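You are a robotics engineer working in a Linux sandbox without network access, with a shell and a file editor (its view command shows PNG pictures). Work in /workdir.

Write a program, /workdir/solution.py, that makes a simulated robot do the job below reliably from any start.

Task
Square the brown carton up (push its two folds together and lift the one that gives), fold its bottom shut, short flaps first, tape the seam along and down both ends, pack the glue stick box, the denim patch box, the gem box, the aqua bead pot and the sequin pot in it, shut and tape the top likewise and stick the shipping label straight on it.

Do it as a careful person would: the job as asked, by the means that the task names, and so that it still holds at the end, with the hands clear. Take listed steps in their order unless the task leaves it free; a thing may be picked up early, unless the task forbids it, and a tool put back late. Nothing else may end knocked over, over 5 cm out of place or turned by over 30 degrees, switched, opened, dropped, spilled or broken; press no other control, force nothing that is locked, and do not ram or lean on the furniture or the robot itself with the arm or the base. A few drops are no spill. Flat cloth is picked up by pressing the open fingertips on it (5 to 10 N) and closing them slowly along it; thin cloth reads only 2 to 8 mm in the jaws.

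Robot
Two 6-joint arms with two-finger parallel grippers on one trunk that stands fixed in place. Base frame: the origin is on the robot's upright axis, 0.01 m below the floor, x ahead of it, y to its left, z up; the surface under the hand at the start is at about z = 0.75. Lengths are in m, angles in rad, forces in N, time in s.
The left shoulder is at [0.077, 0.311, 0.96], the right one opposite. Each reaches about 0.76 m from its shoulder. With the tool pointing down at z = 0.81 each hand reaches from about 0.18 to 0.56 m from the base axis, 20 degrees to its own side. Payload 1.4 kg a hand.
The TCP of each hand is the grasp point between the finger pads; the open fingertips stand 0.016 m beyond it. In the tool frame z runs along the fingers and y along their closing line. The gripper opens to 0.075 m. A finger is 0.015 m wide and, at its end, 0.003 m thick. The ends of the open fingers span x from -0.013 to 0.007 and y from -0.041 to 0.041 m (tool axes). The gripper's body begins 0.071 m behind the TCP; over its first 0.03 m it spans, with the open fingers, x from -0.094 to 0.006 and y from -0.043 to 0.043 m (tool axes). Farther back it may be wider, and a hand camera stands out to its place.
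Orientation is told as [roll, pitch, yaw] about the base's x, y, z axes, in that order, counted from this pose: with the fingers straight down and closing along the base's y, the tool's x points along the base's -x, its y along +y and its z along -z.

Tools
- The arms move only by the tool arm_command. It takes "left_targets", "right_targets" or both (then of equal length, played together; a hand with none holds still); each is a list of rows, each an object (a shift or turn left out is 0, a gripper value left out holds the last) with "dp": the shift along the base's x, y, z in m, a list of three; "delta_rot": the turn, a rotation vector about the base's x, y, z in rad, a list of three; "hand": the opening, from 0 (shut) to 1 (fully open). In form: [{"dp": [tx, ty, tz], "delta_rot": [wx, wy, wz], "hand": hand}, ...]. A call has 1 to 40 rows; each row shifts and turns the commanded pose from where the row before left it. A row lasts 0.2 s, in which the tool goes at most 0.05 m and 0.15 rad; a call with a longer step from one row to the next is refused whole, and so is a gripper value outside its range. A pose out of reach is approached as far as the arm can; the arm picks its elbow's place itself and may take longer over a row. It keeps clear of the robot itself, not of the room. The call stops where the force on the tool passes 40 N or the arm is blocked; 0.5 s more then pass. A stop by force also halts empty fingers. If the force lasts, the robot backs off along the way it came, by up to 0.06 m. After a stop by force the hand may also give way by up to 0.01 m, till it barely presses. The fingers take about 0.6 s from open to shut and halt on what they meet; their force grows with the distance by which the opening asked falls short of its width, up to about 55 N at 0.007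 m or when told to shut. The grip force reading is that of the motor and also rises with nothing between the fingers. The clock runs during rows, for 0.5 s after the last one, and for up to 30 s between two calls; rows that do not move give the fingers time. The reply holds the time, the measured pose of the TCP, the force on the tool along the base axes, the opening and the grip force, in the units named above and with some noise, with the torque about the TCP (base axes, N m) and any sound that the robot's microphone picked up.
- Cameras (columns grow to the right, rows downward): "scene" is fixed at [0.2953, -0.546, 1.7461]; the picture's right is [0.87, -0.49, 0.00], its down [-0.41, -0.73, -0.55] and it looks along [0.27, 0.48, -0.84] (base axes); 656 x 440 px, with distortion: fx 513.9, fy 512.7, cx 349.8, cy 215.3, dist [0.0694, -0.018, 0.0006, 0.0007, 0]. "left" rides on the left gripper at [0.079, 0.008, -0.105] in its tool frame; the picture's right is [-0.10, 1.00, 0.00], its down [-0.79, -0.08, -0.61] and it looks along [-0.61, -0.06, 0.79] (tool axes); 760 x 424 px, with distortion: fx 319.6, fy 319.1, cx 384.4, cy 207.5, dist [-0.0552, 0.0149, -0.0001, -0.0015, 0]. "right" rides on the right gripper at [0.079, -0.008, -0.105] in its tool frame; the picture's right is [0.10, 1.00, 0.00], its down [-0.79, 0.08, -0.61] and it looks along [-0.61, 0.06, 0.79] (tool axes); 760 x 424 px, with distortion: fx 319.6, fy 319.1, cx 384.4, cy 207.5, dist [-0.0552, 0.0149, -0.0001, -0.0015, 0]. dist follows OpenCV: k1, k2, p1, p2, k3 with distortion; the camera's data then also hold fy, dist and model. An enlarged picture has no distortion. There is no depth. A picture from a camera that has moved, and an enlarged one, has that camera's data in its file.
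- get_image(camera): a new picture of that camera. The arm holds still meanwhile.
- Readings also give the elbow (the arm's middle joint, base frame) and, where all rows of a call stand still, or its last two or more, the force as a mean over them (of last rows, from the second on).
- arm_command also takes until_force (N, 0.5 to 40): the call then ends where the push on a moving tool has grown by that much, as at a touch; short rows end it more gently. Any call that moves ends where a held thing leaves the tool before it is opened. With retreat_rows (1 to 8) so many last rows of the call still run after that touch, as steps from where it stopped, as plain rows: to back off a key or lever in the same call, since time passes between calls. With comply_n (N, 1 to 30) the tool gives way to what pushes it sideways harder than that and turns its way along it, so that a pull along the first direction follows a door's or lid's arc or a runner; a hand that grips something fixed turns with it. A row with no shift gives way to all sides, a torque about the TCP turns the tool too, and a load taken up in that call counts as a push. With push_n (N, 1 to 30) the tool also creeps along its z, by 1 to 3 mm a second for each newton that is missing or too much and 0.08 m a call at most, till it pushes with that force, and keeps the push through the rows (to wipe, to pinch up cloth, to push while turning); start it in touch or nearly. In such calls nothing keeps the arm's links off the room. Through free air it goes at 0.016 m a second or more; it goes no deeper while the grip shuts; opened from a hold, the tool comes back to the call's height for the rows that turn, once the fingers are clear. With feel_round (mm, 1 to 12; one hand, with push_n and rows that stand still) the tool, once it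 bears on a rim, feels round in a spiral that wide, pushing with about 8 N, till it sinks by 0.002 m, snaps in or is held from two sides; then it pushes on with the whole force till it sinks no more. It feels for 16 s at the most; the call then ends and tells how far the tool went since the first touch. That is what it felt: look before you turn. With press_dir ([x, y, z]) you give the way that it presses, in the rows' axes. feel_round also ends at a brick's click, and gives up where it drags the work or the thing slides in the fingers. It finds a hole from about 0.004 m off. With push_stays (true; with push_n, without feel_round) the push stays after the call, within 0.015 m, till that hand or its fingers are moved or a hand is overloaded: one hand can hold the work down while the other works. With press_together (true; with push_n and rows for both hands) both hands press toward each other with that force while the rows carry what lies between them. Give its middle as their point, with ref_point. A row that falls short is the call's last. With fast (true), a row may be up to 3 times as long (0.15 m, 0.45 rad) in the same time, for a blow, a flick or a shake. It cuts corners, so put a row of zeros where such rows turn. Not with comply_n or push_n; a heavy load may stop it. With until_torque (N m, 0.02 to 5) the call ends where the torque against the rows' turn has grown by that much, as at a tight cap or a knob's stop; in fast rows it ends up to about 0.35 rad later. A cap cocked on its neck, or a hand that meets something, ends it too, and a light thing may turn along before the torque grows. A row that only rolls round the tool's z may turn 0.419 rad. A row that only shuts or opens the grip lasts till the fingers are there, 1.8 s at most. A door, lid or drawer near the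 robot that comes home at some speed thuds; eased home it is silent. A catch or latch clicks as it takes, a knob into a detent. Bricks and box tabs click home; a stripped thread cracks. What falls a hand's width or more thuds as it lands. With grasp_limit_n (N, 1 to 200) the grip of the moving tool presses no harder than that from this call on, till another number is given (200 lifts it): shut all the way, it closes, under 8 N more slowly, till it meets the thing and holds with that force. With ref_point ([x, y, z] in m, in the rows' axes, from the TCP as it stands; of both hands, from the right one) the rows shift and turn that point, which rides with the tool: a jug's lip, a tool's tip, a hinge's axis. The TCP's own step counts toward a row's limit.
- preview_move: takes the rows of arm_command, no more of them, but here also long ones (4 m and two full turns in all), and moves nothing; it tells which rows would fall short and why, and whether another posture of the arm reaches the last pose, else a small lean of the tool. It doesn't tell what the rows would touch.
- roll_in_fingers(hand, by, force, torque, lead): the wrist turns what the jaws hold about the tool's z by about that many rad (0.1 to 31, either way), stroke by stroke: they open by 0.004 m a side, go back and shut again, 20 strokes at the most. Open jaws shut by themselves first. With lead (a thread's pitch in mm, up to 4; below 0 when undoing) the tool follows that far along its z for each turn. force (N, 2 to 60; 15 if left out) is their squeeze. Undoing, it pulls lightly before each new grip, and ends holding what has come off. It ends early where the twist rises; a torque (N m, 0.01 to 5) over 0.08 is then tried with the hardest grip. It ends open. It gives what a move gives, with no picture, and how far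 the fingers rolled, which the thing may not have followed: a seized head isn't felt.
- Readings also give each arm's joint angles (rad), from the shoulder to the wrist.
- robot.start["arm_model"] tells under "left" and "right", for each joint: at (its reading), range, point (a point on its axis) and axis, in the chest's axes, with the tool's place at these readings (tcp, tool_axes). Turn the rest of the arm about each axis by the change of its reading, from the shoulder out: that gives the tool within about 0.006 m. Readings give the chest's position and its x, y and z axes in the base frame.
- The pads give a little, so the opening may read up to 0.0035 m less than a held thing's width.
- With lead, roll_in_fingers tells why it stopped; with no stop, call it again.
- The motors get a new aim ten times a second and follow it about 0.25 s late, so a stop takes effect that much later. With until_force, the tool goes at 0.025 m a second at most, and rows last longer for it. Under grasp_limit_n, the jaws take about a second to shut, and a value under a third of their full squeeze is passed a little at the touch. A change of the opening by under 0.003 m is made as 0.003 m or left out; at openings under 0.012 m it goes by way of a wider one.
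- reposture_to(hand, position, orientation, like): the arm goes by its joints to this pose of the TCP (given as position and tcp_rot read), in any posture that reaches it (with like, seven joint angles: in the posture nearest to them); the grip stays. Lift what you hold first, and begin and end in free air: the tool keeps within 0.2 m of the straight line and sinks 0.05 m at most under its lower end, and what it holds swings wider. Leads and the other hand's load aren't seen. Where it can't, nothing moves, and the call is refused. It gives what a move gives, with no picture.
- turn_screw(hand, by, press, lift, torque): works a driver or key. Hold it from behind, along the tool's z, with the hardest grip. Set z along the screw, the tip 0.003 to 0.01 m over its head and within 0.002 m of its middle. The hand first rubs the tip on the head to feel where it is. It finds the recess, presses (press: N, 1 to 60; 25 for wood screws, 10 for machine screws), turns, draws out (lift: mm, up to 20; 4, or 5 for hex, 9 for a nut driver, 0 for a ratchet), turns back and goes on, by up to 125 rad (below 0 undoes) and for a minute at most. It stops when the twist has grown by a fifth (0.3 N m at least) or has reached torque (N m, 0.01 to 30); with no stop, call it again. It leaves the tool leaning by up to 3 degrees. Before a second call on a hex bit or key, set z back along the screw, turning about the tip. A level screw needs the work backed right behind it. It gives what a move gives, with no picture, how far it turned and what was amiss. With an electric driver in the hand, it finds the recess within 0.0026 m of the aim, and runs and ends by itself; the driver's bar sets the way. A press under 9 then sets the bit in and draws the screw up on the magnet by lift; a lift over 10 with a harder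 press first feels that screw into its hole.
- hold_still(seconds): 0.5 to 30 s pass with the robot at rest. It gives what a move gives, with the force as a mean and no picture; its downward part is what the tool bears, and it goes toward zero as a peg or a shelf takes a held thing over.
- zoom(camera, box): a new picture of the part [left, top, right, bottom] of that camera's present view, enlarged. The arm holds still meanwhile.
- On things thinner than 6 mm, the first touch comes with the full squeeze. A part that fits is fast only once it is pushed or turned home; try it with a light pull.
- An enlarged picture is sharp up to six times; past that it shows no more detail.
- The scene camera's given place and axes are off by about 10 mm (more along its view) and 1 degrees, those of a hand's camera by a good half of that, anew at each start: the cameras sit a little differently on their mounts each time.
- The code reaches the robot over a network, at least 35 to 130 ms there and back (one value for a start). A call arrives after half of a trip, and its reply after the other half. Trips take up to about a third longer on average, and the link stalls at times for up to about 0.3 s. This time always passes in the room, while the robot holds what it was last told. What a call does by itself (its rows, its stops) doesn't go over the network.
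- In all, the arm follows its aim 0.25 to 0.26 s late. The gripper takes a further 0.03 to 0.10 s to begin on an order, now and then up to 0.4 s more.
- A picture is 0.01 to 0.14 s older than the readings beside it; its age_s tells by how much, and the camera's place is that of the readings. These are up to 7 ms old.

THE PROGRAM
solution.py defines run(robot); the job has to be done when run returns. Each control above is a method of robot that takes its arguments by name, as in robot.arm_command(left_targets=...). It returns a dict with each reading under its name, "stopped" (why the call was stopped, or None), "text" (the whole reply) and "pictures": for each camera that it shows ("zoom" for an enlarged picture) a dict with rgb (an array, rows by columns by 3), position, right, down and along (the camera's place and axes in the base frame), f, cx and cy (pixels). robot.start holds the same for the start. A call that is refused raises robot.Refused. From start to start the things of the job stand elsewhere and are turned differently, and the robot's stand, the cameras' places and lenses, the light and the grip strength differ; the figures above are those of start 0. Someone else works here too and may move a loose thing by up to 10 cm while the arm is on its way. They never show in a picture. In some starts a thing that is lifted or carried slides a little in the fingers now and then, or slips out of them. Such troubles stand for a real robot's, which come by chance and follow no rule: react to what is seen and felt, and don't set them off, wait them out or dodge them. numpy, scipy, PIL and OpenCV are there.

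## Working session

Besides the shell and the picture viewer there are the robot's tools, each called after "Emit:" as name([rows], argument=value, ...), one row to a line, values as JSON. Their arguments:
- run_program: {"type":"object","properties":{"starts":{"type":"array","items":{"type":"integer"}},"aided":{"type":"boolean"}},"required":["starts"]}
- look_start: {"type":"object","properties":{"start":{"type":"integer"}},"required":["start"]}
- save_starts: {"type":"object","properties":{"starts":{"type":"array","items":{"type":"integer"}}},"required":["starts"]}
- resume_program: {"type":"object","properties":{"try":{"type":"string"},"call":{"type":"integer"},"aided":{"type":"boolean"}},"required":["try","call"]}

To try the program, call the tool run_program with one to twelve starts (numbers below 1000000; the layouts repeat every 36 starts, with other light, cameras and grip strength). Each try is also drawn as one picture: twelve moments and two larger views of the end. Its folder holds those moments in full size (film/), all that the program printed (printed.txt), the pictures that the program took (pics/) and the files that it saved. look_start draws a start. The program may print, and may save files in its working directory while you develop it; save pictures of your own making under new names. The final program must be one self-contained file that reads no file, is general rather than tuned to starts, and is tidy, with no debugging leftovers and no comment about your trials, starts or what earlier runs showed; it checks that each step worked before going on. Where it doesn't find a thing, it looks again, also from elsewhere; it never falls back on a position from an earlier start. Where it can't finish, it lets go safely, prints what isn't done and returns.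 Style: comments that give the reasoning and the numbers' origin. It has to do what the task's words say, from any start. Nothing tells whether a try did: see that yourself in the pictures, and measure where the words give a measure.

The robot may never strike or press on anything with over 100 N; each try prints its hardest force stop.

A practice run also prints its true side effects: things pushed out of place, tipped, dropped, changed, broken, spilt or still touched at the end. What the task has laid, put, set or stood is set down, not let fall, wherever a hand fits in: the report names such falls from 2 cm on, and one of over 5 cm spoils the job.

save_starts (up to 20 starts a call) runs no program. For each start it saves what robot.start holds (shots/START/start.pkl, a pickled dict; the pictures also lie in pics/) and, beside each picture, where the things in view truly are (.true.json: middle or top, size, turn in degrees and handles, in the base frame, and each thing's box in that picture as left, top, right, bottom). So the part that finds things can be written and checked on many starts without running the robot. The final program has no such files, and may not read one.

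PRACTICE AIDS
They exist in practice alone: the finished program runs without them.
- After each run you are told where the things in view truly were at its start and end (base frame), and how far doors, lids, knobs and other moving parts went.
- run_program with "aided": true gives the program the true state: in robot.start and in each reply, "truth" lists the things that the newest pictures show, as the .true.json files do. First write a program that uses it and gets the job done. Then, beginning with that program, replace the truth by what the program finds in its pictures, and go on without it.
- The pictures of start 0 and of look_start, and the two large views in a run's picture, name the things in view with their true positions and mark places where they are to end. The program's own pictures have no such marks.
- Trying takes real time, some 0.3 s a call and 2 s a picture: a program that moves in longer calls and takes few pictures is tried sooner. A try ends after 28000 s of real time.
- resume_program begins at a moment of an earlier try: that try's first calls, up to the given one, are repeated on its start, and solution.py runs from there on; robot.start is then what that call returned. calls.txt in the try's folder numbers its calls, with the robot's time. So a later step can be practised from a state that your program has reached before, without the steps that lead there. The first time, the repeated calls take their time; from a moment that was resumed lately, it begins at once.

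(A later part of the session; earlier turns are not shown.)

```bash
cd /workdir && cat dev/k90_label.py dev/k95_main.py dev/k40_things.py
```

```text
# ----------------------------------------------------------------------------
# The label
# ----------------------------------------------------------------------------
LABEL_OPENING, LABEL_GRIP, LABEL_PRESS = 0.025, 25.0, 6.0
LABEL_BITE = 0.014  # so far the jaws reach over the 0.024 that stand out from the feeder
LABEL_PITCH = 15 * DEG  # level fingers would bring the wrist onto the table
LABEL_HANG = LABEL_LONG - LABEL_BITE
HANGING_LABEL = Boxes.spanning((-0.04, 0.05, -0.035, 0.035, -0.004, 0.004)).at(Pose(-0.02 * EZ, rot(EY, 25 * DEG)))
# The label droops from the jaws. It lands on its far edge, and the jaws come down round that edge by these angles.
LAYING = vec(45, 32, 20, 10, 4) * DEG


def laying_stroke(goal, tips):
    """The fingertips' poses `tips` on the label, led to where the label lies at `goal`, and then drawn off it."""
    arc = vec(LABEL_HANG * (1 - 0.99 * np.cos(LAYING)), 0, 0.99 * LABEL_HANG * np.sin(LAYING))
    off = np.r_[np.zeros(len(arc)), 1][:, None] * (0.008 * EZ - 0.03 * tips.R[..., None, :, 2])
    return goal @ Pose(tips.p[..., None, :] + np.vstack([arc, arc[-1]]) + off, (rot(EY, 20 * DEG) @ tips.R)[..., None, :, :]) @ Pose(-TIP)


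def label_places(bench):
    """Lengthwise on a long flap, clear of the seam."""
    return [bench.carton.lid @ planar(0, y, 0, turn) for y in (-0.044, 0.044) for turn in (0, np.pi)]


def plan_taking_label(bench):
    """The best scored plan for taking the label in a grip with which it can also be laid."""
    slant, face = grid(np.arange(-50, 51, 5) * DEG, (-1, 1))
    tips = Pose(vec(LABEL_BITE - LABEL_LONG / 2, -0.022 * np.sin(slant), 0), rot(EZ, slant) @ axes(EX, face[:, None] * EY))
    pitched = Pose(tips.p, rot(EY, LABEL_PITCH) @ tips.R)[:, None].shifted([(-0.04, 0, 0.004), ZERO, (-0.015, 0, 0.075)])
    taking, plans = bench.places[FEEDER] @ LABEL_ON_FEEDER @ pitched @ Pose(-TIP), []
    for goal in label_places(bench):
        laying = laying_stroke(goal, tips)
        strokes = Pose(np.hstack([taking.p, laying.p]), np.hstack([taking.R, laying.R]))
        plans.append(bench.weigh({RIGHT: (strokes, 2 * slant**2)}, {RIGHT: 0.012}, touched=(CARTON, FEEDER), alone=True))
    return min(plans, key=lambda scored: scored[0])


def dabs(goal, places, opening):
    """Ways for the left hand to come over and onto each of the places along the label in turn, and their costs."""
    tips = goal @ vec(np.repeat(places, 2), 0, np.resize((0.022, 0), 2 * len(places)))
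    crosswise = ATTITUDES[:, 2, 1] ** 2 + (ATTITUDES[..., 1] @ goal.R[:, 0]) ** 2
    return Pose(tips, ATTITUDES[:, None]) @ Pose(-TIP), tilt(ATTITUDES) ** 2 + (opening > 0) * 100 * crosswise


def plan_laying(bench, goal):
    bench, stroke = bench.supposing(load=dict.fromkeys(SIDES, NO_BALLS)), laying_stroke(goal, bench.label_grip)
    score, plan = bench.weigh({RIGHT: (stroke[None], 0)}, {RIGHT: 0.012}, alone=True)
    more, hold = bench.weigh({RIGHT: (stroke[None, [-2] * 5 + [-1]], 0), LEFT: dabs(goal, (0.042, 0.018, -0.006), 0)}, {RIGHT: 0.012, LEFT: 0}, sway=0.03)
    return score + more, (plan, goal, hold[LEFT])


def grip_on_label(bench, hand):
    tips = (bench.places[FEEDER] @ LABEL_ON_FEEDER).inv() @ hand @ Pose(TIP)
    return Pose(tips.p * (1, 1, 0), rot(-EY, LABEL_PITCH) @ tips.R)


def rate_labelling(bench):
    score, plan = plan_taking_label(bench)
    holding = bench.supposing(label_grip=grip_on_label(bench, plan[RIGHT][1]))
    return score + min(plan_laying(holding, goal)[0] for goal in label_places(bench))


def look_at_feeder(bench, eyes):
    """The feeder's place as the label on it shows it; None if no label is there."""
    label = bench.places[FEEDER] @ LABEL_ON_FEEDER
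    views = sum((bench.look(label.p, {RIGHT: label.R @ eye}, 0.24) for eye in eyes), [])
    place, quality = fit_place(views, LOOKS[FEEDER][0], bench.places[FEEDER], *LOOKS[FEEDER][1:3], height=0.004)
    return place if quality > GOOD_FIT else None


def take_label(bench):
    """Pinch the label off its feeder."""
    arms, eyes = bench.arms, ((-0.7, 0.7, 1), (-0.7, -0.7, 1), (-1, 0, 0.5))
    place = look_at_feeder(bench, eyes)
    if place is None:
        find(bench, FEEDER, bench.places[FEEDER].p)
        raise Failed("the label was not where it had been seen")
    bench.places[FEEDER], label = place, place @ LABEL_ON_FEEDER
    stroke = bench.decide("take the label", [plan_taking_label(bench)])[RIGHT]
    bench.travel({RIGHT: stroke[0]}, {RIGHT: LABEL_OPENING})
    arms.move({RIGHT: stroke[0].toward(stroke[1], 0.5)}, speed=0.04)
    arms.settle(RIGHT)
    arms.move({RIGHT: stroke[1]}, speed=0.03)
    arms.settle(RIGHT, tries=2)
    arms.jaws({RIGHT: 0}, grasp_limit_n=LABEL_GRIP)
    bench.label_grip = grip_on_label(bench, arms.pose(RIGHT))
    arms.move({RIGHT: stroke[2]}, speed=0.04)
    bench.load[RIGHT] = HANGING_LABEL.at(stroke[1].inv() @ label).balls()
    bench.views(RIGHT)


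def dab(bench, stroke):
    """Press spot by spot, since rubbing would drag the carton along. The last press stays."""
    for k in range(0, len(stroke), 2):
        bench.arms.move({LEFT: stroke[max(k - 2, 0):k + 1:2]}, speed=0.06, push={LEFT: ZERO})
        bench.arms.move({LEFT: stroke[k + 1]}, speed=0.03, push={LEFT: -LABEL_PRESS * EZ})


def stick_label(bench):
    arms = bench.arms
    if bench.label_grip is None:
        if rate_labelling(bench) > 6:
            bring_carton(bench, None, rate_labelling, wish_to_stay(bench))
        bench.rest(LEFT)
        take_label(bench)
    plan, goal, hold = approach(bench, CARTON, "stick the label on", lambda: [plan_laying(bench, goal) for goal in label_places(bench)], 0)
    stroke = plan[RIGHT]
    arms.settle(RIGHT)
    arms.move({RIGHT: stroke[1:-1]}, speed=0.03)
    bench.load[RIGHT] = NO_BALLS
    bench.travel({LEFT: hold[0].shifted(0.03 * EZ)}, {LEFT: 0})
    dab(bench, hold)
    # The glue clings to the lower finger, which is drawn out from under the label while that is held.
    arms.move({RIGHT: stroke[-2].shifted(0.004 * EZ)}, {RIGHT: 0.012}, speed=0.01)
    arms.move({RIGHT: stroke[-1]}, speed=0.02)
    bench.label_grip = None
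    arms.move({LEFT: hold[-2].shifted(0.03 * EZ)}, speed=0.06, push={LEFT: ZERO})
    bench.rest(RIGHT)
    for opening in (0.016, 0.054):
        row = bench.choose("press the label on", {LEFT: dabs(goal, np.linspace(0.046, -0.046, 5), opening)}, {LEFT: opening})[LEFT]
        bench.travel({LEFT: row[0].shifted(0.02 * EZ)}, {LEFT: opening})
        dab(bench, row)
        arms.move({LEFT: row[-2].shifted(0.02 * EZ)}, speed=0.06, push={LEFT: ZERO})
    find_carton(bench)


# ----------------------------------------------------------------------------
# The job
# ----------------------------------------------------------------------------
def taping_wish(x, y, yaw):
    """The left hand fits beside the gun only with the seam at a slant, which grows with the carton's place to the left."""
    return ((x - 0.445) / 0.03) ** 2 + ((y + 0.05) / 0.06) ** 2 + ((yaw - 54 - 120 * y) / 7) ** 2


def rate_closing(bench):
    folded = bench.carton.sheared(np.pi / 2).changed(flaps={(bench.carton.up, SHORT_WALLS): 85 * DEG})
    return rate_taping(bench.supposing(carton=folded)) + plan_tuck(bench.supposing(carton=folded))[0]


def fold_short_flaps(bench, end):
    if bench.carton.up is None:
        square_up(bench)
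        bring_carton(bench, end, rate_closing, taping_wish)
    # One that is more than some 15 degrees short of level jams the long flaps.
    for depth, enough in ((125, 77), (130, 77), (130, 74), (None, 72)):
        if bench.carton.flaps[end, SHORT_WALLS].min() > enough * DEG:
            return
        require(depth, "a short flap springs back")
        if plan_fold(bench, depth * DEG)[0] > 5:
            bring_carton(bench, end, lambda there: plan_fold(there, depth * DEG)[0], wish_to_stay(bench))
        was_jammed = depth > 125 and bench.carton.flaps[end, SHORT_WALLS].min() < 45 * DEG
        if bench.carton.flaps[end, LONG_WALLS].max() > (1 if was_jammed else 7) * DEG and bench.carton.flaps[end, SHORT_WALLS].min() < 15 * DEG:
            bend_flaps(bench, [dict(zip(SIDES, LONG_WALLS[::order])) for order in (1, -1)], APART)
        # Pushed by fingertips, the open tube would shear until its short flaps stand between the long ones.
        for wall in SHORT_WALLS if end == BOTTOM else ():
            if bench.carton.flaps[end, wall] < 15 * DEG:
                bend_flaps(bench, [{side: wall} for side in SIDES], INWARD)
        fold_pair(bench, depth * DEG)


def shut_long_flaps(bench, end):
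    if bench.carton.flaps[end, LONG_WALLS].max() < 20 * DEG and bench.carton.flaps[end, SHORT_WALLS].min() < 72 * DEG:
        fold_short_flaps(bench, end)
    bring_carton(bench, end, rate_closing, taping_wish)
    fold_long_flaps(bench)
    require(bench.carton.flaps[end, LONG_WALLS].min() > 40 * DEG, "a long flap stayed up")


def tape(bench):
    if rate_taping(bench) > 4:
        bring_carton(bench, None, rate_taping, taping_wish)
    tape_seam(bench)
    require(tape_holds(bench), "the tape does not hold all along")


JOB = [("finding the things", survey), ("laying the tape gun ready", park_gun), ("squaring the carton up", square_up),
       ("folding the short bottom flaps", lambda bench: fold_short_flaps(bench, BOTTOM)),
       ("folding the long bottom flaps", lambda bench: shut_long_flaps(bench, BOTTOM)),
       ("taping the bottom", tape), ("turning the carton over", roll_over), ("packing", pack),
       ("folding the short top flaps", lambda bench: fold_short_flaps(bench, TOP)),
       ("folding the long top flaps", lambda bench: shut_long_flaps(bench, TOP)),
       ("taping the top", tape), ("sticking the label on", stick_label)]
TIDYING = "putting the tape gun back", return_gun
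TRIES = 3


def back_off(bench):
    """Stop pushing, put back what is held, let go and bring both hands to rest, as far as that goes."""
    arms = bench.arms
    for side in SIDES:
        arms.press({side: ZERO})
        arms.anchor(side)
    for side in sorted(SIDES, key=lambda side: side in bench.held):
        try:
            if side not in bench.held and 0.001 < arms.opening(side) < 0.03:
                arms.jaws({side: FLAP_OPENING})
            bench.withdraw(side)
            if side in bench.held:
                bench.set_down(side, bench.held[side][2])
            bench.rest(side)
        except (Failed, bench.robot.Refused) as trouble:
            print(f"While backing off: {trouble}.")


def look_again(bench):
    """After a mishap, see how the carton stands and where anything that was lost has got to."""
    find_carton(bench)
    for name in SHAPES:
        if name not in (*bench.places, *bench.packed):
            find(bench, name, bench.lost_at)


def attempt(bench, what, step):
    for again in range(TRIES):
        try:
            if again and step is not survey:
                look_again(bench)
            step(bench)
            return True
        except (Failed, bench.robot.Refused) as trouble:
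            print(f"While {what}: {trouble}.")
            back_off(bench)
    return False


def run(robot):
    bench = Bench(robot)
    left_over = list(itertools.dropwhile(lambda step: attempt(bench, *step), JOB))
    if bench.gun_home is not None and not attempt(bench, *TIDYING):
        left_over.append(TIDYING)
    back_off(bench)
    print("Not done: " + ", ".join(what for what, _ in left_over) + "." if left_over else "The carton is packed, taped and labelled.")


# ----------------------------------------------------------------------------
# The things of the job (sizes in m, as measured in the pictures)
# ----------------------------------------------------------------------------
CARD = 0.0037  # thickness of the board
LONG, SHORT = 0.24, 0.17  # inner lengths of the walls
FLAP = 0.085
HINGE = vec(0.0505, 0.0468, 0.0505, 0.0468)  # from the walls' middle; the short flaps fold in under the long
FRONT_WALL, RIGHT_WALL, BACK_WALL, LEFT_WALL = range(4)
LONG_WALLS, SHORT_WALLS = (FRONT_WALL, BACK_WALL), (RIGHT_WALL, LEFT_WALL)
BOTTOM, TOP = 0, 1


class Carton:
    """Four walls that shear as a parallelogram, with a flap at each end of each.

    The frame sits in the middle of the front wall's inner face, which is the wall that the flat carton
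    lies on: x points to the top end, y to the left wall and z into the carton. `corner` is the angle
    between front and left wall. `flaps[end][wall]` is 0 in line with the wall and pi/2 when shut.
    """

    def __init__(self, pose, corner=2 * DEG, flaps=np.zeros((2, 4))):
        self.pose, self.corner, self.flaps = pose, corner, np.array(flaps, float)

    def changed(self, pose=None, corner=None, flaps=()):
        other = Carton(self.pose if pose is None else pose, self.corner if corner is None else corner, self.flaps)
        for which, angle in dict(flaps).items():
            other.flaps[which] = angle
        return other

    def sheared(self, corner):
        """With another corner angle: about its middle if it stands, else on the wall that it lies on."""
        other, lowest = self.changed(corner=corner), self.walls().p[:, 2].argmin()
        if self.up is None:
            return other.changed(self.walls()[lowest] @ other.walls()[lowest].inv() @ self.pose)
        return other.changed(self.pose.shifted(self.middle.p - other.middle.p))

    def put(self, middle, height):
        """With its middle over and turned like `middle`, and its lowest point at that height."""
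        other = self.changed(middle @ self.middle.inv() @ self.pose)
        return other.changed(other.pose.shifted((height - other.boxes().corners()[..., 2].min()) * EZ))

    def left_to_right(self, walls):
        return dict(zip(SIDES, sorted(walls, key=lambda wall: -self.walls().p[wall, 1])))

    def walls(self):
        """Frames like the carton's own, in the middle of each wall's inner face."""
        side = SHORT * vec(0, -np.cos(self.corner), np.sin(self.corner))
        middles = [ZERO, (side - LONG * EY) / 2, side, (side + LONG * EY) / 2]
        return self.pose @ Pose(middles, rot(-EX, vec(0, self.corner, np.pi, np.pi + self.corner)))

    def flap_frames(self):
        """Frames [end][wall] in the middle of each crease: x along the flap, z out of its inner face."""
        end = vec(-1, 1)[:, None]
        turn = rot(EZ, vec(np.pi, 0)[:, None]) @ rot(-EY, self.flaps)
        return self.walls() @ Pose(vec(end * HINGE, 0, -CARD / 2), turn)

    def boxes(self):
        """The four walls, the four bottom flaps and the four top flaps."""
        widths = vec(LONG, SHORT, LONG, SHORT) / 2
        walls = Boxes(self.walls() @ Pose(-CARD / 2 * EZ), vec(HINGE, widths, CARD / 2))
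        flaps = Boxes(self.flap_frames() @ Pose(FLAP / 2 * EX), np.tile(vec(FLAP / 2, widths - 0.003, CARD / 2), (2, 1)))
        return walls + flaps

    @property
    def middle(self):
        """The carton's axes, at its centre."""
        return Pose(self.walls().p.mean(0), self.pose.R)

    @property
    def is_flat(self):
        return self.corner < 10 * DEG

    @property
    def is_open(self):
        """Whether it stands with its upper long flaps up, so that one can see into it."""
        return self.up is not None and self.flaps[self.up, LONG_WALLS].max() < 25 * DEG

    @property
    def up(self):
        """The end that points up; None if the carton lies on a wall."""
        return None if abs(self.pose.R[2, 0]) < 0.7 else int(self.pose.R[2, 0] > 0)

    @property
    def lid(self):
        """The middle of the standing carton's upper face: x along the seam to the left, z up."""
        along = self.pose.R[:, 1] * np.sign(self.pose.R[1, 1] - 0.7 * self.pose.R[0, 1])
        return Pose(self.middle.p + (HINGE[0] + CARD / 2) * EZ, axes(EZ, along))


# The tape gun's frame lies on the table under the roll's hub, x along the handle toward the roller.
GUN_HANDLE = Boxes.spanning((-0.188, -0.06, -0.038, -0.016, 0.015, 0.044))
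GUN_SHAPE = GUN_HANDLE + Boxes.spanning((-0.054, 0.054, -0.04, 0.04, 0, 0.058), (-0.04, 0.04, -0.054, 0.054, 0, 0.058),
                                        (0.04, 0.119, -0.07, -0.01, 0, 0.058))
ROLLER, ROLLER_RADIUS = vec(0.106, -0.057, 0.029), 0.0125
GUN_WEIGHT, GUN_CENTRE = 3.7, vec(-0.01, -0.012, 0.025)
LABEL_LONG, LABEL_WIDE = 0.114, 0.076
LABEL_CORNERS = vec(*grid((-LABEL_LONG / 2, LABEL_LONG / 2), (-LABEL_WIDE / 2, LABEL_WIDE / 2)), 0)
LABEL_ON_FEEDER = Pose((-0.027, 0, 0.075))  # its near end stands out by 0.024
FEEDER_SHAPE = Boxes.spanning((-0.06, 0.06, -0.059, 0.059, 0, 0.076), (-0.085, -0.06, -0.04, 0.04, 0.072, 0.076))
BOARD_HEIGHT = 0.008
BOARD_SHAPE = Boxes.spanning((-0.15, 0.15, -0.095, 0.095, 0, BOARD_HEIGHT))
CARTON, GUN, FEEDER, BOARD = "carton", "tape gun", "label feeder", "board"
ITEM_SIZES = {"glue stick box": (0.11, 0.042, 0.024), "denim patch box": (0.1, 0.052, 0.022),
              "gem box": (0.07, 0.046, 0.026), "aqua bead pot": (0.048, 0.048, 0.038), "sequin pot": (0.048, 0.048, 0.038)}
SHAPES = {GUN: GUN_SHAPE, FEEDER: FEEDER_SHAPE, BOARD: BOARD_SHAPE,
          **{name: Boxes.spanning((-x / 2, x / 2, -y / 2, y / 2, 0, z)) for name, (x, y, z) in ITEM_SIZES.items()}}
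```

```bash
cd /workdir && cat dev/k60_eyes.py dev/vw.py
```

```text
# ----------------------------------------------------------------------------
# Finding things: colours tell where a thing roughly is, its outline where exactly
# ----------------------------------------------------------------------------
TABLE_RGB = vec(125, 160, 142)  # every camera is balanced so that the table top looks like this
HIDDEN, MIXED, DARK, WHITE, TABLETOP, GREEN, BROWN, ORANGE, YELLOW, RED, PINK, PURPLE, BLUE = 2 ** np.arange(13)
# Ranges of hue (degrees), saturation and value.
COLOURS = {DARK: (0, 360, 0, 0.42, 0, 0.45), WHITE: (0, 360, 0, 0.14, 0.55, 9), TABLETOP: (115, 185, 0.12, 0.4, 0.22, 9),
           GREEN: (95, 180, 0.45, 1, 0.12, 9), BROWN: (17, 48, 0.18, 0.68, 0.15, 9), ORANGE: (19, 48, 0.68, 1, 0.15, 9),
           YELLOW: (42, 64, 0.45, 1, 0.3, 9), RED: (349, 376, 0.35, 1, 0.15, 9), PINK: (314, 349, 0.25, 1, 0.2, 9),
           PURPLE: (258, 314, 0.35, 1, 0.12, 9), BLUE: (195, 250, 0.42, 1, 0.12, 9)}
CARDBOARD = BROWN | ORANGE
PLAN_CELL = 0.005


def all_but(colours):
    return ~(colours | MIXED | HIDDEN)


def sample(image, pixels, default):
    """What an image holds at some pixels; `default` outside it."""
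    column, row = np.moveaxis(np.rint(np.clip(pixels, -1, image.shape[1::-1])).astype(int), -1, 0)
    return np.pad(image, [(0, 1)] * 2 + [(0, 0)] * (image.ndim - 2), constant_values=default)[row, column]


def white_balance(views, table):
    """Gains for a camera. The table top is the commonest colour among the less red half of what lies on it."""
    spots = vec(*grid(np.arange(0.33, 0.7, 0.025), np.arange(-0.6, 0.6, 0.025)), table)
    rgb = np.vstack([sample(view.rgb, view.project(spots), 0) for view in views])
    rgb = rgb[rgb.min(1) > 60]
    tint = np.log(rgb[:, ::2] / rgb[:, 1:2])
    alike = length(tint[tint[:, 0] < np.median(tint[:, 0])][::10, None] - tint) < 0.04
    return TABLE_RGB / np.median(rgb[alike[alike.sum(1).argmax()]], 0)


def silhouette(view, parts):
    """The pixels that convex parts cover, each given by its corners."""
    mask = np.zeros(view.rgb.shape[:2], np.uint8)
    for corners in parts:
        ahead = (corners - view.pose.p) @ view.pose.R[:, 2] - 0.02
        i, j = grid(np.flatnonzero(ahead > 0), np.flatnonzero(ahead <= 0))
        cut = corners[i] + (corners[j] - corners[i]) * (ahead[i] / (ahead[i] - ahead[j]))[:, None]
        if ahead.max() > 0:
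            cv2.fillConvexPoly(mask, cv2.convexHull(np.int32(8 * view.project(np.vstack([corners[ahead > 0], cut])))), 1, shift=3)
    return mask > 0


def name_colours(view, gain):
    """Give each pixel one of the COLOURS, or HIDDEN where it shows one of the arms."""
    hue, view.saturation, value = cv2.split(cv2.cvtColor(cv2.GaussianBlur(np.float32(view.rgb * gain / 255), (3, 3), 0.6), cv2.COLOR_RGB2HSV))
    view.colours = np.where(value < 0.15, DARK, MIXED)
    for colour, (h0, h1, s0, s1, v0, v1) in COLOURS.items():
        view.colours[((hue - h0) % 360 <= h1 - h0) & (view.saturation >= s0) & (view.saturation <= s1) & (value >= v0) & (value <= v1)] = colour
    own, other = [np.column_stack(arm_balls(side, view.joints[side], view.openings[side])) for side in (view.side, OTHER[view.side])]
    balls, around = np.vstack([own[:2 * len(FINGER_BALLS) + 4], other]), unit(vec(*grid(*[(-1, 0, 1)] * 3)))
    view.colours[silhouette(view, balls[:, None, :3] + 1.25 * balls[:, None, 3:] * around)] = HIDDEN


def colours_beside(view, others):
    """A view's colours, with the boxes `others` blanked out."""
    return np.where(silhouette(view, Boxes(others.pose, others.half + 0.004).corners()), HIDDEN, view.colours)


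def agreement(views, colours, points, wanted):
    """From 0 to 1: how far the views, the steep ones most, agree that the points show one of the `wanted` colours."""
    seen = np.array([sample(image, view.project(points), HIDDEN) for view, image in zip(views, colours)])
    weight = (seen != HIDDEN) * np.array([0.1 + unit(view.pose.p - points)[..., 2] ** 4 for view in views])
    return (weight * (seen & wanted > 0)).sum(0) / (weight.sum(0) + 0.05)


def search(views, pattern, near, reach, turns, others=Boxes()):
    """The pose, shifted from `near` along the table and turned by one of `turns`, at which a pattern matches best.

    A pattern lists groups of points, each with the colours that it should show.
    """
    colours, steps = [colours_beside(view, others) for view in views], np.arange(-reach, reach, PLAN_CELL)
    cells, scores = near.p + vec(steps[:, None], steps, 0), np.zeros((len(pattern), len(turns), len(steps), len(steps)), np.float32)
    for group, (points, wanted) in zip(scores, pattern):
        points = apply(near.R, points)
        size, levels = int(length(points[:, :2]).max() / PLAN_CELL) + 2, np.rint(points[:, 2] / 0.025)
        for level in np.unique(levels):
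            layer = points[levels == level]
            shown = np.float32(agreement(views, colours, cells + layer[:, 2].mean() * EZ, wanted))
            for score, turn in zip(group, turns):
                stencil = np.zeros((2 * size + 1,) * 2, np.float32)
                np.add.at(stencil, tuple(size + np.rint(apply(rot(EZ, turn), layer).T[:2] / PLAN_CELL).astype(int)), 1 / len(points))
                score += cv2.filter2D(shown, -1, stencil, borderType=cv2.BORDER_CONSTANT)
    turn, *cell = np.unravel_index(ndimage.gaussian_filter((scores + 0.05).prod(0), 0.7).argmax(), scores.shape[1:])
    return Pose(cells[tuple(cell)], rot(EZ, turns[turn]) @ near.R)


def outline(view, parts):
    """Points every few pixels along the outline of convex parts, as shares between two corners, and its outward normals."""
    pixels, (count, each, _) = view.project(parts), parts.shape
    hulls = [each * k + cv2.convexHull(np.float32(pixels[k]), returnPoints=False).ravel() for k in range(count)]
    first, second = np.concatenate(hulls), np.concatenate([np.roll(hull, -1) for hull in hulls])
    corners, pixels = parts.reshape(-1, 3), pixels.reshape(-1, 2)
    ahead = (corners - view.pose.p) @ view.pose.R[:, 2] > 0.02
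    samples = np.minimum(length(pixels[second] - pixels[first]) / 6 + 0.6, 60).astype(int) * (ahead[first] & ahead[second])
    share = np.concatenate([(np.arange(n) + 0.5) / max(n, 1) for n in samples])[:, None]
    first, second = np.repeat(first, samples), np.repeat(second, samples)
    normal = unit(pixels[second] - pixels[first])[:, ::-1] * (1, -1)
    at = view.project(corners[first] * (1 - share) + corners[second] * share)
    keep = ~sample(silhouette(view, parts), at[:, None] + normal[:, None] * vec(2, 5)[:, None], True).any(1)
    return first[keep], second[keep], share[keep], at[keep], normal[keep]


def fit_outline(views, model, spread, inside, outside, others=Boxes(), reaches=(20, 12, 7, 4, 4)):
    """The parameters for which the outline of the parts `model(parameters)` runs between `inside` and `outside` colours.

    Each is expected within about its `spread` of zero. Also returns the share of the outline in sight that fits.
    """
    colours, spread = [colours_beside(view, others) for view in views], np.asarray(spread, float)
    x = np.zeros(len(spread))
    for reach in reaches:  # pixels
        parts = np.array([model(x + step) for step in np.vstack([0 * x, 1e-3 * np.diag(spread)])])
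        corners, steps = parts.reshape(len(parts), -1, 3), np.arange(-reach - 3, reach + 4)
        slopes, misses = [], []
        for view, image in zip(views, colours):
            first, second, share, at, normal = outline(view, parts[0])
            seen = sample(image, at[:, None] + normal[:, None] * steps[:, None], HIDDEN)
            runs = [np.lib.stride_tricks.sliding_window_view(seen & wanted > 0, 3, 1).sum(-1) for wanted in (inside, outside)]
            edge = np.where(np.minimum(runs[0][:, :-4], runs[1][:, 4:]) >= 2, runs[0][:, :-4] + runs[1][:, 4:], -9)
            nearest = (edge - np.abs(steps[3:-3]) / reach).argmax(1)[:, None] - reach
            vote = 4.0**edge * (np.abs(steps[3:-3] - nearest) <= 2)
            miss = np.where(edge.max(1) > 0, vote @ steps[3:-3] / vote.sum(1), 1e3)
            moved = dot(view.project(corners[1:, first] * (1 - share) + corners[1:, second] * share) - at, normal)
            in_sight = (seen[:, reach:reach + 7] != HIDDEN).all(1) | (miss < reach)
            slopes.append(1e3 * moved.T[in_sight])
            misses.append(miss[in_sight])
        slope, miss, step = np.vstack(slopes), np.concatenate(misses), 0 * x
        for tolerance in np.geomspace(reach, max(reach / 4, 1.5), 5):
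            # Neighbouring points err alike, so about ten of them count as one.
            weighted = slope.T * 0.1 / (1 + ((miss - slope @ step) / tolerance) ** 2) ** 2
            step = np.linalg.solve(weighted @ slope + np.eye(len(x)), weighted @ miss - x / spread)
        x = x + step * spread
    return x, (np.abs(miss - slope @ step) < 3).sum() / (len(miss) + 10)


def fit_place(views, parts, near, inside, outside, others=Boxes(), height=0.0003):
    """The pose of a rigid thing that stands on a level surface, which is known within `height`, and how well it fits."""
    def place(x):
        return near.shifted(x[:3]).turned(x[3] * EZ)

    x, quality = fit_outline(views, lambda x: place(x) @ parts, (0.02, 0.02, height, 0.2), inside, outside, others)
    return place(x), quality


def ring(radius, z):
    angles = np.arange(24) * 15 * DEG
    return vec(radius * np.cos(angles), radius * np.sin(angles), np.reshape(z, (-1, 1))).reshape(-1, 3)


def border(long, wide, z):
    square = ring(1, 0)[:, :2]
    return vec(*(square / np.abs(square).max(1, keepdims=True) * (long / 2, wide / 2)).T, z)


def patch(long, wide, z):
    return vec(*grid(np.linspace(-long, long, 9) / 2, np.linspace(-wide, wide, 7) / 2), z)


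def convex(*parts):
    """Convex parts, with their corners repeated so that all have equally many."""
    return np.array([np.resize(part, (max(map(len, parts)), 3)) for part in parts])
exec(open('/workdir/dev/off.py').read())
import time
_src=open('/workdir/dev/devlib.py').read()
exec(_src[_src.index('def true_flat'):_src.index('OFFSETS =')]); exec(_src[_src.index('def plain'):_src.index('class DevBench')])
log=print
class TR:
    def __init__(s,truth,table): s.truth=truth; s.seen=set(truth); s.table=table
def bench_at(n,s,call=None):
    S=pickle.load(open(rundir(n,s)+'/states.pkl','rb')); b=bench0(); vars(b).update(unplain(S[max(k for k in S if call is None or k<=call)])); return b
def run_views(n,s,sel=None):
    d=rundir(n,s); L=pickle.load(open(d+'/views.pkl','rb')); H=hist(n,s); b=bench_at(n,s)
    shots=[h for h in H if h['call'] in('get_image','zoom')]
    fs=sorted(glob.glob(d+'/pics/*.png'),key=lambda f:int(os.path.basename(f).split('_')[0]))[-len(shots):]
    F={h['n']:(f,h) for h,f in zip(shots,fs)}; V=[]
    off=H[-1]['offset']; ROOT_SHIFT.update(H[-1].get('root',{}))
    if int(n)==59:
        E,b.features=pickle.load(open(f'/workdir/dev/cal/cal{s}.pkl','rb')); off={}
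        for k,x in zip(SIDES,E): off[k],b.mount_errors[k],ROOT_SHIFT[k]=x[:6],nudge(x[6:12]),x[12:]
    run_views.bench=b
    for e in L:
        if sel and not sel(e): continue
        f,h=F[e['n']]; k=e['side']
        v=View(loadpic(f),k,{m:q+off[m]-h['offset'][m] for m,q in((k,e['q']),(OTHER[k],e['other']))},e['opening'],b.mounts[k]@b.mount_errors[k]); v.e=e; v.file=f; V.append(v)
    return V
def survey_truth(V):
    T={}
    for v in V: T.update(v.e['truth'])
    z=np.mean([T[k]['foot_top_z'][0] for k in ('order board','label feeder') if k in T]+[T['gem box']['centre'][2]-0.021,T['shipping label']['centre'][2]-0.0753,T['brown carton back wall']['centre'][2]-0.0115])
    r=TR(T,z); return z,true_carton(r),{k:true_place(r,k) for k in SHAPES}
def draw(v,boxes,col=(255,0,255),im=None,k=1):
    im=v.rgb.copy() if im is None else im
    for c in v.project(boxes.corners()):
        for i in range(8):
            for j in (1,2,4):
                if not i&j and np.abs(c[[i,i|j]]).max()<5000: cv2.line(im,*[tuple(np.int32(((c[m]+.5)*k-.5)*16)) for m in (i,i|j)],col,1,cv2.LINE_AA,4)
    return im
def ortho(V,frame,x,y,res,pick='median'):
    P=frame@vec(np.arange(*x,res)[::-1,None],np.arange(*y,res)[None,::-1],0); out=[]
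    for v in V:
        px=v.project(P).astype(np.float32); im=cv2.remap(v.rgb,px,None,cv2.INTER_LINEAR).astype(np.float32)
        u,w=px[...,0],px[...,1]; ok=(u>1)&(u<758)&(w>1)&(w<400)&(w<165+1.5*np.abs(u-385))&(unit(v.pose.p-P)@frame.R[:,2]>0.6); im[~ok]=np.nan; out.append(im)
    import warnings; warnings.simplefilter('ignore')
    return np.nan_to_num(np.nanmedian(out,0)).astype(np.uint8)
def colour_views(V,gain=None,z=0.74):
    gain=gain or {k:white_balance([v for v in V if v.side==k][:14],z) for k in SIDES}
    for v in V: name_colours(v,gain[v.side])
    return gain
def draw_parts(v,parts,im=None,k=1,col=(255,0,255)):
    im=cv2.resize(v.rgb,None,fx=k,fy=k) if im is None else im
    for p in outline(v,parts)[3]: cv2.circle(im,tuple(np.int32(((p+.5)*k-.5)*16)),14,col,-1,cv2.LINE_AA,4)
    return im
PAL={HIDDEN:(0,0,0),MIXED:(0,255,255),DARK:(70,70,70),WHITE:(255,255,255),TABLETOP:(120,170,140),GREEN:(0,200,0),BROWN:(160,110,60),ORANGE:(255,130,0),YELLOW:(255,255,0),RED:(255,0,0),PINK:(255,120,200),PURPLE:(140,0,200),BLUE:(0,60,255)}
def painted(v):
    im=np.zeros_like(v.rgb)
    for k,c in PAL.items(): im[v.colours==k]=c
    return im
def crop(im,px,w=120,h=90,k=2):
    u,t=np.int32(px); u=np.clip(u,w//2,im.shape[1]-w//2); t=np.clip(t,h//2,im.shape[0]-h//2)
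    return cv2.resize(im[t-h//2:t+h//2,u-w//2:u+w//2],None,fx=k,fy=k,interpolation=cv2.INTER_NEAREST)
def trace(n,s,a,z):
    "yields call number, true carton (in my frame), true-ish hand poses"
    H=hist(n,s); b=bench_at(n,s,a); c=b.carton.changed(b.carton.pose.shifted(-b.off))
    for h in H:
        if not a<=h['n']<=z or 'left_position' not in h: continue
        JOINT_ZERO.update(h['offset']); ROOT_SHIFT.update(h['root'])
        A=object.__new__(Arms); A.reply=h; A.sent={k:Pose(*v) for k,v in h['sent'].items()}
        T={t['name']:t for t in h.get('truth') or []}
        if sum(k.startswith('brown carton') for k in T)>=4: c=true_carton(TR(T,b.table),c)
        yield h,c.changed(c.pose.shifted(b.off)),{k:A.pose(k) for k in SIDES}
def mm(v): return np.round(1000*np.asarray(v)).astype(int)
class StillArms:
    def __init__(s,v): s.v=v
    def pose(s,k): return tool_pose(k,s.v.joints[k])
def events(n,s,kind):
    "yields event, bench at that time, its coloured views"
    E=pickle.load(open(rundir(n,s)+'/events.pkl','rb')); L=pickle.load(open(rundir(n,s)+'/views.pkl','rb'))
    for e in E:
        if e['kind']!=kind: continue
        def load(e=e):
            ns={x['n'] for x in L[e['views'][0]:e['views'][1]]}; V=run_views(n,s,lambda x:x['n'] in ns)
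            b=bench0(); vars(b).update(unplain(e['state'])); colour_views(V,b.gains); b.arms=StillArms(V[-1]); return b,V
        yield unplain({k:v for k,v in e.items() if k!='state'}),load
```

```bash
cd /workdir && cat dev/devlib.py dev/job.py dev/J; ls runs | tail -5; ls /tmp/*.pkl
```

```text
# ---- dev harness ----
import pickle, time, json, traceback
np.set_printoptions(precision=3, suppress=True, linewidth=220)
CACHED = False; EVENTS = []; VIEWLOG = []; TAG = ['']
_print = print
_LOG = open('log.txt', 'w')
def log(*a):
    _print(*a, file=_LOG); _LOG.flush()
_SKIP = ('left_', 'right_', 'chest', 't:', 'left joints allow', 'right joints allow', 'taken', 'stops so far')
class Spy:
    saved = None
    def __init__(self, robot, n0=0):
        self._r = robot; self.start = robot.start; self.Refused = robot.Refused; self.n = n0
        self._c = None; self.wall = 2; self.truth = {}; self.arms = None; self.hist = []; self.seen = set(); self.state_fn = None; self.states = {}
        self._note(robot.start)
    def _note(self, r):
        self.seen = set()
        for t in r.get('truth') or []:
            self.truth[t['name']] = t; self.seen.add(t['name'])
    @property
    def table(self): return np.mean([self.truth[k]['foot_top_z'][0] for k in ('order board', 'label feeder') if k in self.truth] or [TABLE])
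    def carton(self):
        T = self.truth
        s = ''
        if 'brown carton' in self.seen:
            c = T['brown carton']; s = f"C{c['centre']} y{c['yaw']:.0f} t{c['tilt']}"
        elif 'brown carton inside' in self.seen:
            c = T['brown carton inside']; s = f"I{c['top']} y{c['yaw']:.0f}"
        wall = None
        for k in sorted(self.seen):
            if 'now' in T[k]:
                if k.endswith('wall'): wall = 180 - T[k]['now'] if 'back' in k else T[k]['now']
                elif abs(T[k]['now']) > 2.9: s += ' ' + ''.join(w[0] for w in k.split()[2:4]) + f"={T[k]['now']:.0f}"
        if wall is not None: s += f' W={wall:.1f}'; self.wall = wall
        return s
    def __getattr__(self, name):
        f = getattr(self._r, name)
        def g(**k):
            if self.state_fn and name == 'hold_still': self.states[self.n] = self.state_fn()
            r = f(**k); self.n += 1; self._note(r)
            rec = {a: b for a, b in r.items() if a != 'pictures'}; rec['n'] = self.n; rec['call'] = name
            if self.arms:
                rec['aim'] = {s: (p.p, p.R) for s, p in self.arms.aim.items()}; rec['sent'] = {s: (p.p, p.R) for s, p in self.arms.sent.items()}
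                rec['push'] = dict(self.arms.push); rec['wanted'] = dict(self.arms.wanted); rec['going'] = dict(self.arms.going); rec['trim'] = dict(self.arms.trim); rec['offset'] = dict(JOINT_ZERO); rec['width'] = dict(self.arms.width); rec['point'] = dict(self.arms.point); rec['burden'] = dict(self.arms.burden); rec['root'] = dict(ROOT_SHIFT)
            self.hist.append(rec)
            s = f"#{self.n} {name[:4]}"
            if name in ('get_image', 'zoom'):
                c = self.carton()
                if c == self._c or not c: return r
                s += ' ' + k['camera'] + ' ' + c; self._c = c
            if 'left_position' in r:
                s += f" t={r['t']}"
                for side in SIDES:
                    if side + '_targets' in k or k.get('hand') == side or name == 'hold_still':
                        P = read_pose(r, side)
                        if self.arms:
                            keep = self.arms.reply; self.arms.reply = r; P = self.arms.pose(side); self.arms.reply = keep
                        s += f" | {side[0].upper()}{P.p}"
                        if self.arms:
                            A = self.arms.aim[side]
                            s += f" e{np.round((P.p - A.p) * 1000).astype(int)} r{np.round(rotvec(P.R @ A.R.T) / DEG).astype(int)}"
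                        s += f" F{np.round(r.get(side + '_mean force', r[side + '_ft_force'])).astype(int)} w{r[side + '_gripper_width'] * 1000:.1f}"
                c = self.carton()
                if c != getattr(self, '_c', None): s += ' ' + c
                self._c = c
            ex = [l for l in r['text'].split('\n') if not l.startswith(_SKIP) and 'times; it has' not in l]
            if ex: s += '  !! ' + ' / '.join(ex)
            log(s)
            return r
        return g
    def save(self):
        if self.state_fn: self.states[self.n] = self.state_fn()
        pickle.dump(self.hist, open('hist.pkl', 'wb')); pickle.dump(self.states, open('states.pkl', 'wb')); pickle.dump(VIEWLOG, open('views.pkl', 'wb')); pickle.dump(EVENTS, open('events.pkl', 'wb'))

def true_flat(robot):
    """frame: x toward top flaps, y to left; origin at left fold, on the table"""
    c = robot.truth['brown carton inside']
    return planar(*c['top'][:2], robot.table, (c['yaw'] + 90) * DEG) @ Pose((0.0448, 0.12, 0))
WALLN = ('front', 'right', 'back', 'left')
def true_carton(robot, guess=None):
    T = robot.truth
    if guess is None: guess = Carton(true_flat(robot) @ Pose((0, -0.12, CARD)))
    def make(x): return Carton(Pose(guess.pose.p + x[:3], rot(x[3:6]) @ guess.pose.R), guess.corner + x[6], flaps)
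    flaps = guess.flaps.copy()
    for e, en in enumerate(('bottom', 'top')):
        for w, wn in enumerate(WALLN):
            if f'brown carton {wn} {en} flap' in robot.seen: flaps[e, w] = T[f'brown carton {wn} {en} flap']['now'] * DEG
    names = ['brown carton'] + [f'brown carton {w} wall' for w in WALLN[1:]] + [f'brown carton {w} {e} flap' for e in ('bottom', 'top') for w in WALLN]
    def f(x):
        c = make(x); p = c.boxes().pose.p
        r = [p[i] - T[n]['centre'] for i, n in enumerate(names) if n in robot.seen]
        if 'brown carton inside' in robot.seen: r.append(c.pose @ (-0.0448, 0, 0.085) - T['brown carton inside']['top'])
        return np.r_[np.ravel(r), x * 0.002]
    o = least_squares(f, np.zeros(7))
    if np.abs(o.fun).max() > 0.003: log('true_carton residual', np.abs(o.fun).max())
    return make(o.x)
def true_gun(robot):
    t = robot.truth['red tape gun']
    return planar(*t['handles'][0][:2], robot.table, t['yaw'] * DEG) @ Pose((0.129, 0.027, 0))
OFFSETS = {28: {'left': [1.51, 0.02, 0.05, -2.63, 1.3, -3.61], 'right': [-0.57, 0.18, 0.1, -0.55, 1.24, 2.26]}, 35: {'left': [-0.66, 0.1, 0.13, 3.26, 0.83, 0.87], 'right': [-0.1, -0.04, 0.42, 0.59, -3.59, -0.52]}}
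def peek(robot, at, size=0.3):
    """zoom the scene camera on a place"""
    c = SCENE0 or robot.start['pictures']['scene']
    d = np.asarray(at) - c['position']; z = d @ c['along']
    u, v = c['cx'] + c['f'] * (d @ c['right']) / z, c['cy'] + c['f'] * (d @ c['down']) / z
    h = c['f'] * size / z
    return robot.zoom(camera='scene', box=[int(max(0, u - h)), int(max(0, v - h * .67)), int(min(656, u + h)), int(min(440, v + h * .67))])

def run(robot):
    t0 = time.time()
    spy = Spy(robot, RESUME_N)
    arms = Arms(spy) if 'left_position' in spy.start else None
    if RESUME:
        h = pickle.loads(RESUME)
        spy.start = {**h['reply'], **spy.start}
        spy.truth = {**h['truth'], **spy.truth}; ROOT_SHIFT.update(h.get('root', {})); JOINT_ZERO.update(h['offset'])
        arms = Arms(spy)
        arms.aim = {s: Pose(*a) for s, a in h['aim'].items()}
        arms.sent = {s: Pose(*a) for s, a in h['sent'].items()}; arms.going = h['going']; arms.push = h['push']; arms.wanted = h['wanted']; arms.trim = h['trim']; arms.width = h['width']; arms.point = h.get('point', arms.point); arms.burden = h.get('burden', arms.burden)
        if h['reply'].get('stopped'): [arms.resync(s) for s in SIDES]
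        spy.saved = h.get('state')
    spy.arms = arms
    try:
        experiment(spy, arms)
    except Exception:
        log(traceback.format_exc()); _print([l.strip()[:150] for l in traceback.format_exc().split('\n') if l.strip() and '^^' not in l and 'File' not in l][2:][-4:])
    spy.save()
    log('real time', round(time.time() - t0))

def describe(R):
    return f"z{np.round(R[:,2],2)} cam{np.round(R[:,0],2)}"
CAM = {LEFT: (vec(0.079, 0.008, -0.105), axes(vec(-0.61, -0.06, 0.79), vec(-0.1, 1, 0))), RIGHT: (vec(0.079, -0.008, -0.105), axes(vec(-0.61, 0.06, 0.79), vec(0.1, 1, 0)))}
def hand_peek(robot, A, side, at, size=0.08):
    d = (A.pose(side) @ Pose(*CAM[side])).inv() @ at
    u, v, h = 380 + 320 * d[0] / d[2], 212 + 320 * d[1] / d[2], 320 * size / abs(d[2])
    u, v = np.clip(u, 20, 740), np.clip(v, 20, 404)
    return robot.zoom(camera=side, box=[int(max(0, u - h)), int(max(0, v - h * .56)), int(min(760, u + h)), int(min(424, v + h * .56))])

ISDRY = 'DRY' in globals()
def plain(o):
    if type(o).__name__ in ('Pose', 'Boxes', 'Carton', 'Mount', 'Lens'): return ('OBJ', type(o).__name__, plain(vars(o)))
    if isinstance(o, dict): return {k: plain(v) for k, v in o.items()}
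    if isinstance(o, (list, tuple)): return type(o)(plain(v) for v in o)
    if isinstance(o, np.ndarray): return np.array(o)
    return o
def unplain(o):
    if isinstance(o, tuple) and len(o) == 3 and isinstance(o[0], str) and o[0] == 'OBJ':
        x = object.__new__(globals()[o[1]]); vars(x).update(unplain(o[2])); return x
    if isinstance(o, dict): return {k: unplain(v) for k, v in o.items()}
    if isinstance(o, (list, tuple)): return type(o)(unplain(v) for v in o)
    return o
def true_place(robot, name):
    T = robot.truth; z = robot.table
    if name == GUN: return true_gun(robot)
    if name == FEEDER: t = T['shipping label']; return planar(*t['centre'][:2], z, (t['yaw'] + 90) * DEG) @ Pose((0.027, 0, 0))
    if name == BOARD:
        if 'order board' in T: t = T['order board']; return planar(*t['centre'][:2], z, (t['yaw'] + 90) * DEG)
        return planar(*np.mean([KNOWN[n]['centre'][:2] for n in ('denim patch box', 'gem box') if n in KNOWN], 0), z, (KNOWN['glue stick box']['yaw'] + 90) * DEG)
    t = T[name]; return planar(*t['centre'][:2], t['foot_top_z'][0], t['yaw'] * DEG)
class DevBench(Bench):
    def __init__(self, robot, arms):
        if getattr(robot, 'saved', None): self.robot = robot; vars(self).update(unplain(robot.saved))
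        else: Bench.__init__(self, robot)
        self.arms = arms
        robot.state_fn = lambda: plain({k: v for k, v in vars(self).items() if k not in ('robot', 'arms', 'eyes')})
    def view(self, side):
        v = Bench.view(self, side); r = self.robot
        VIEWLOG.append(dict(n=r.n, tag=TAG[0], side=side, q=v.joints[side], pose=plain(v.pose), truth={k: r.truth[k] for k in r.seen}, opening={s: self.arms.opening(s) for s in SIDES}, other=self.arms.joints(OTHER[side])))
        return v
    def take_truth(self):
            robot = self.robot
            self.table = robot.table
            self.places = {n: true_place(robot, n) for n in SHAPES if n in robot.truth or n in (FEEDER, BOARD) or (n == GUN and 'red tape gun' in robot.truth)}
            x = robot.truth['shipping label']['centre'][0]
            self.clutter = Boxes.spanning((x + 0.04, x + 0.3, -0.2, 0.3, self.table, self.table + 0.27))
            robot.seen = set(robot.truth); self.carton = true_carton(robot)
    def decide(self, what, plans):
        sc = min(float(p[0]) for p in plans)
        if not what.startswith('look') or sc > 6: log('>' if sc > 3 else '-', what, round(sc, 1))
        plan = Bench.decide(self, what, plans)
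        if not what.startswith('look'):
            for side, s in (plan if isinstance(plan, dict) else plan[0]).items(): log('-    ', side, 'margin', margin(side, s).min().round(2), describe(s.R[0]), '->', describe(s.R[-1]))
        return plan
    def see_carton(self, size=0.28):
        if ISDRY: return
        peek(self.robot, self.carton.middle.p, size)
        was = self.carton; self.carton = true_carton(self.robot, was); d = was.middle.inv() @ self.carton.middle
        log('  carton', self.carton.middle.p, 'moved', np.round(1000 * (self.carton.middle.p - was.middle.p)), np.round(was.middle.turn_to(self.carton.middle) / DEG), 'corner', round(self.carton.corner / DEG, 1), np.round(self.carton.flaps / DEG).astype(int).tolist())
def standing(x, y, yaw, up):
    """middle pose; yaw = heading of the long side's normal"""
    return Pose((x, y, 0), rot(EZ, yaw) @ rot(EY, np.pi / 2 if up == BOTTOM else -np.pi / 2))

# ---- whole job with vision checked against (and, with SUBST, mended by) the truth ----
SUBST = True; LAST = 12; FIRST = None
def print(*a): log('>P', *a)
def mm(v): return np.round(1000 * np.asarray(v)).astype(int)
def fresh(robot, n0):
    robot.seen = set().union(*[e['truth'] for e in VIEWLOG[n0:]]); return robot.seen
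def truth_carton(b, n0, guess):
    r = b.robot
    if sum(k.startswith('brown carton') for k in fresh(r, n0)) < 4: return None
    t = true_carton(r, guess.changed(guess.pose.shifted(-b.off))); return t.changed(t.pose.shifted(b.off))
def differ(a, t):
    d, w, f = a.middle.p - t.middle.p, length(a.middle.turn_to(t.middle)) / DEG, (a.flaps - t.flaps) / DEG
    c = (a.corner - t.corner) / DEG
    return f"d{mm(d)} r{w:.0f} c{c:.0f} f{np.round(f[:, :].ravel()[np.abs(f).argmax()]):.0f}@{np.abs(f).argmax()}", length(d[:2]) > 0.012 or w > 6 or abs(c) > 8 or np.abs(f).max() > 14
def show(c):
    m = c.middle.p
    return f"({m[0]:.3f},{m[1]:.3f},{c.lid.yaw / DEG - 90:.0f}) up{c.up} c{c.corner / DEG:.0f} " + ' '.join(','.join(f'{a / DEG:.0f}' for a in e) for e in c.flaps)
_find_carton, _has_moved, _locate, _check_gun = find_carton, has_moved, locate, check_gun_in_hand
def find_carton(b, *g):
    n0, exp, err, views = len(VIEWLOG), b.carton, None, []
    try: views = _find_carton(b, *g)
    except Failed as e: err = e
    t = truth_carton(b, n0, exp)
    EVENTS.append(dict(kind='carton', n=b.robot.n, views=(n0, len(VIEWLOG)), exp=plain(exp), guesses=plain(g), got=plain(b.carton), truth=plain(t), step=b.step, state=b.robot.state_fn()))
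    if t is not None:
        text, bad = differ(b.carton, t)
        log(f'> #{b.robot.n} C', show(t), '| moved', differ(t, exp)[0], '| seen', text, 'BAD' * int(bad), err or '')
        if SUBST and (bad or err):
            t.flaps[(exp.flaps == np.pi / 2) & (np.abs(t.flaps - np.pi / 2) < 0.1)] = np.pi / 2
            if t.up is not None: t = t.put(Pose(t.middle.p, axes(t.pose.R[:, 2] * (1, 1, 0), EZ * t.pose.R[2, 0])), b.table)
            b.carton, err = t, None
    if err: raise err
    return views
def has_moved(b, name, sides):
    n0, exp = len(VIEWLOG), b.carton; st = b.robot.state_fn()
    out = _has_moved(b, name, sides)
    EVENTS.append(dict(kind='moved', name=name, n=b.robot.n, views=(n0, n0 + (len(sides) or 2)), out=out, step=b.step, state=st))
    if out: log(f'> #{b.robot.n} has_moved', name)
    return out
def locate(b, name, views, near, reach=None):
    ok = _locate(b, name, views, near, reach)
    if hasattr(b, 'off') and b.robot.truth:
        t = true_place(b.robot, name).shifted(b.off); p = b.places.get(name, t); d = p.p - t.p
        w = 0 if 'pot' in name else wrap(p.yaw - t.yaw, np.pi if name in ITEM_SIZES else 2 * np.pi) / DEG
        log('>' if not ok or length(d) > 0.006 or abs(w) > 4 else '-', f'#{b.robot.n} locate', name, ok, mm(d), round(w))
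    return ok
def check_gun_in_hand(b):
    was = b.held[RIGHT][1] if RIGHT in b.held else None; n0 = len(VIEWLOG); st = b.robot.state_fn()
    _check_gun(b); now = b.held[RIGHT][1]
    EVENTS.append(dict(kind='gun', n=b.robot.n, views=(n0, len(VIEWLOG)), step=b.step, state=st))
    s = ''
    if 'red tape gun' in fresh(b.robot, n0): s = 'handle err ' + str(mm(b.arms.pose(RIGHT) @ now @ (-0.129, -0.027, 0.029) - b.off - b.robot.truth['red tape gun']['handles'][0]))
    log(f'> #{b.robot.n} gun roller', mm(now @ ROLLER - was @ ROLLER), s)
def experiment(robot, A):
    b = DevBench(robot, A)
    for k, step in list(enumerate(JOB + [TIDYING]))[getattr(b, 'step', 0) if FIRST is None else FIRST:LAST + 1]:
        b.step = k; robot.states[robot.n] = robot.state_fn(); log(f'> STEP {k} #{robot.n} t={A.reply["t"]:.0f}')
        ok = attempt(b, *step)
        if k == 0 and ok and robot.truth:
            robot.seen = set(robot.truth); d = {n: p.p - true_place(robot, n).p for n, p in b.places.items()}; d[CARTON] = b.carton.middle.p - true_carton(robot).middle.p
            b.off = vec(*np.median(list(d.values()), 0)[:2], d[CARTON][2])
            log('> off', mm(b.off), 'worst', max((mm(length((v - b.off)[:2])), n) for n, v in d.items()))
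        if not ok: log('> GAVE UP', k); break
    else: b.step = LAST + 1; log(f'> END #{robot.n} t={A.reply["t"]:.0f}')
    if LAST == 12 and ok: back_off(b)
#!/bin/bash
# J "python settings" start [run call]
cd /workdir; echo "$1" > dev/set.py; python3 dev/build.py job.py,set.py $2 $3 $4 && python3 dev/names.py
066_start3
066_start30
066_start4
066_start7
066_start9
/tmp/cal0.pkl
/tmp/cal1.pkl
/tmp/cal10.pkl
/tmp/cal11.pkl
/tmp/cal2.pkl
/tmp/cal3.pkl
/tmp/cal4.pkl
/tmp/cal5.pkl
/tmp/cal6.pkl
/tmp/cal7.pkl
/tmp/cal8.pkl
/tmp/cal9.pkl
/tmp/found0.pkl
/tmp/found1.pkl
/tmp/found10.pkl
/tmp/found11.pkl
/tmp/found2.pkl
/tmp/found3.pkl
/tmp/found4.pkl
/tmp/found5.pkl
/tmp/found6.pkl
/tmp/found7.pkl
/tmp/found8.pkl
/tmp/found9.pkl
/tmp/inside.pkl
/tmp/label.pkl
/tmp/sfm19_28.pkl
/tmp/sfm19_35.pkl
/tmp/sfm7_10.pkl
/tmp/sfm7_35.pkl
```

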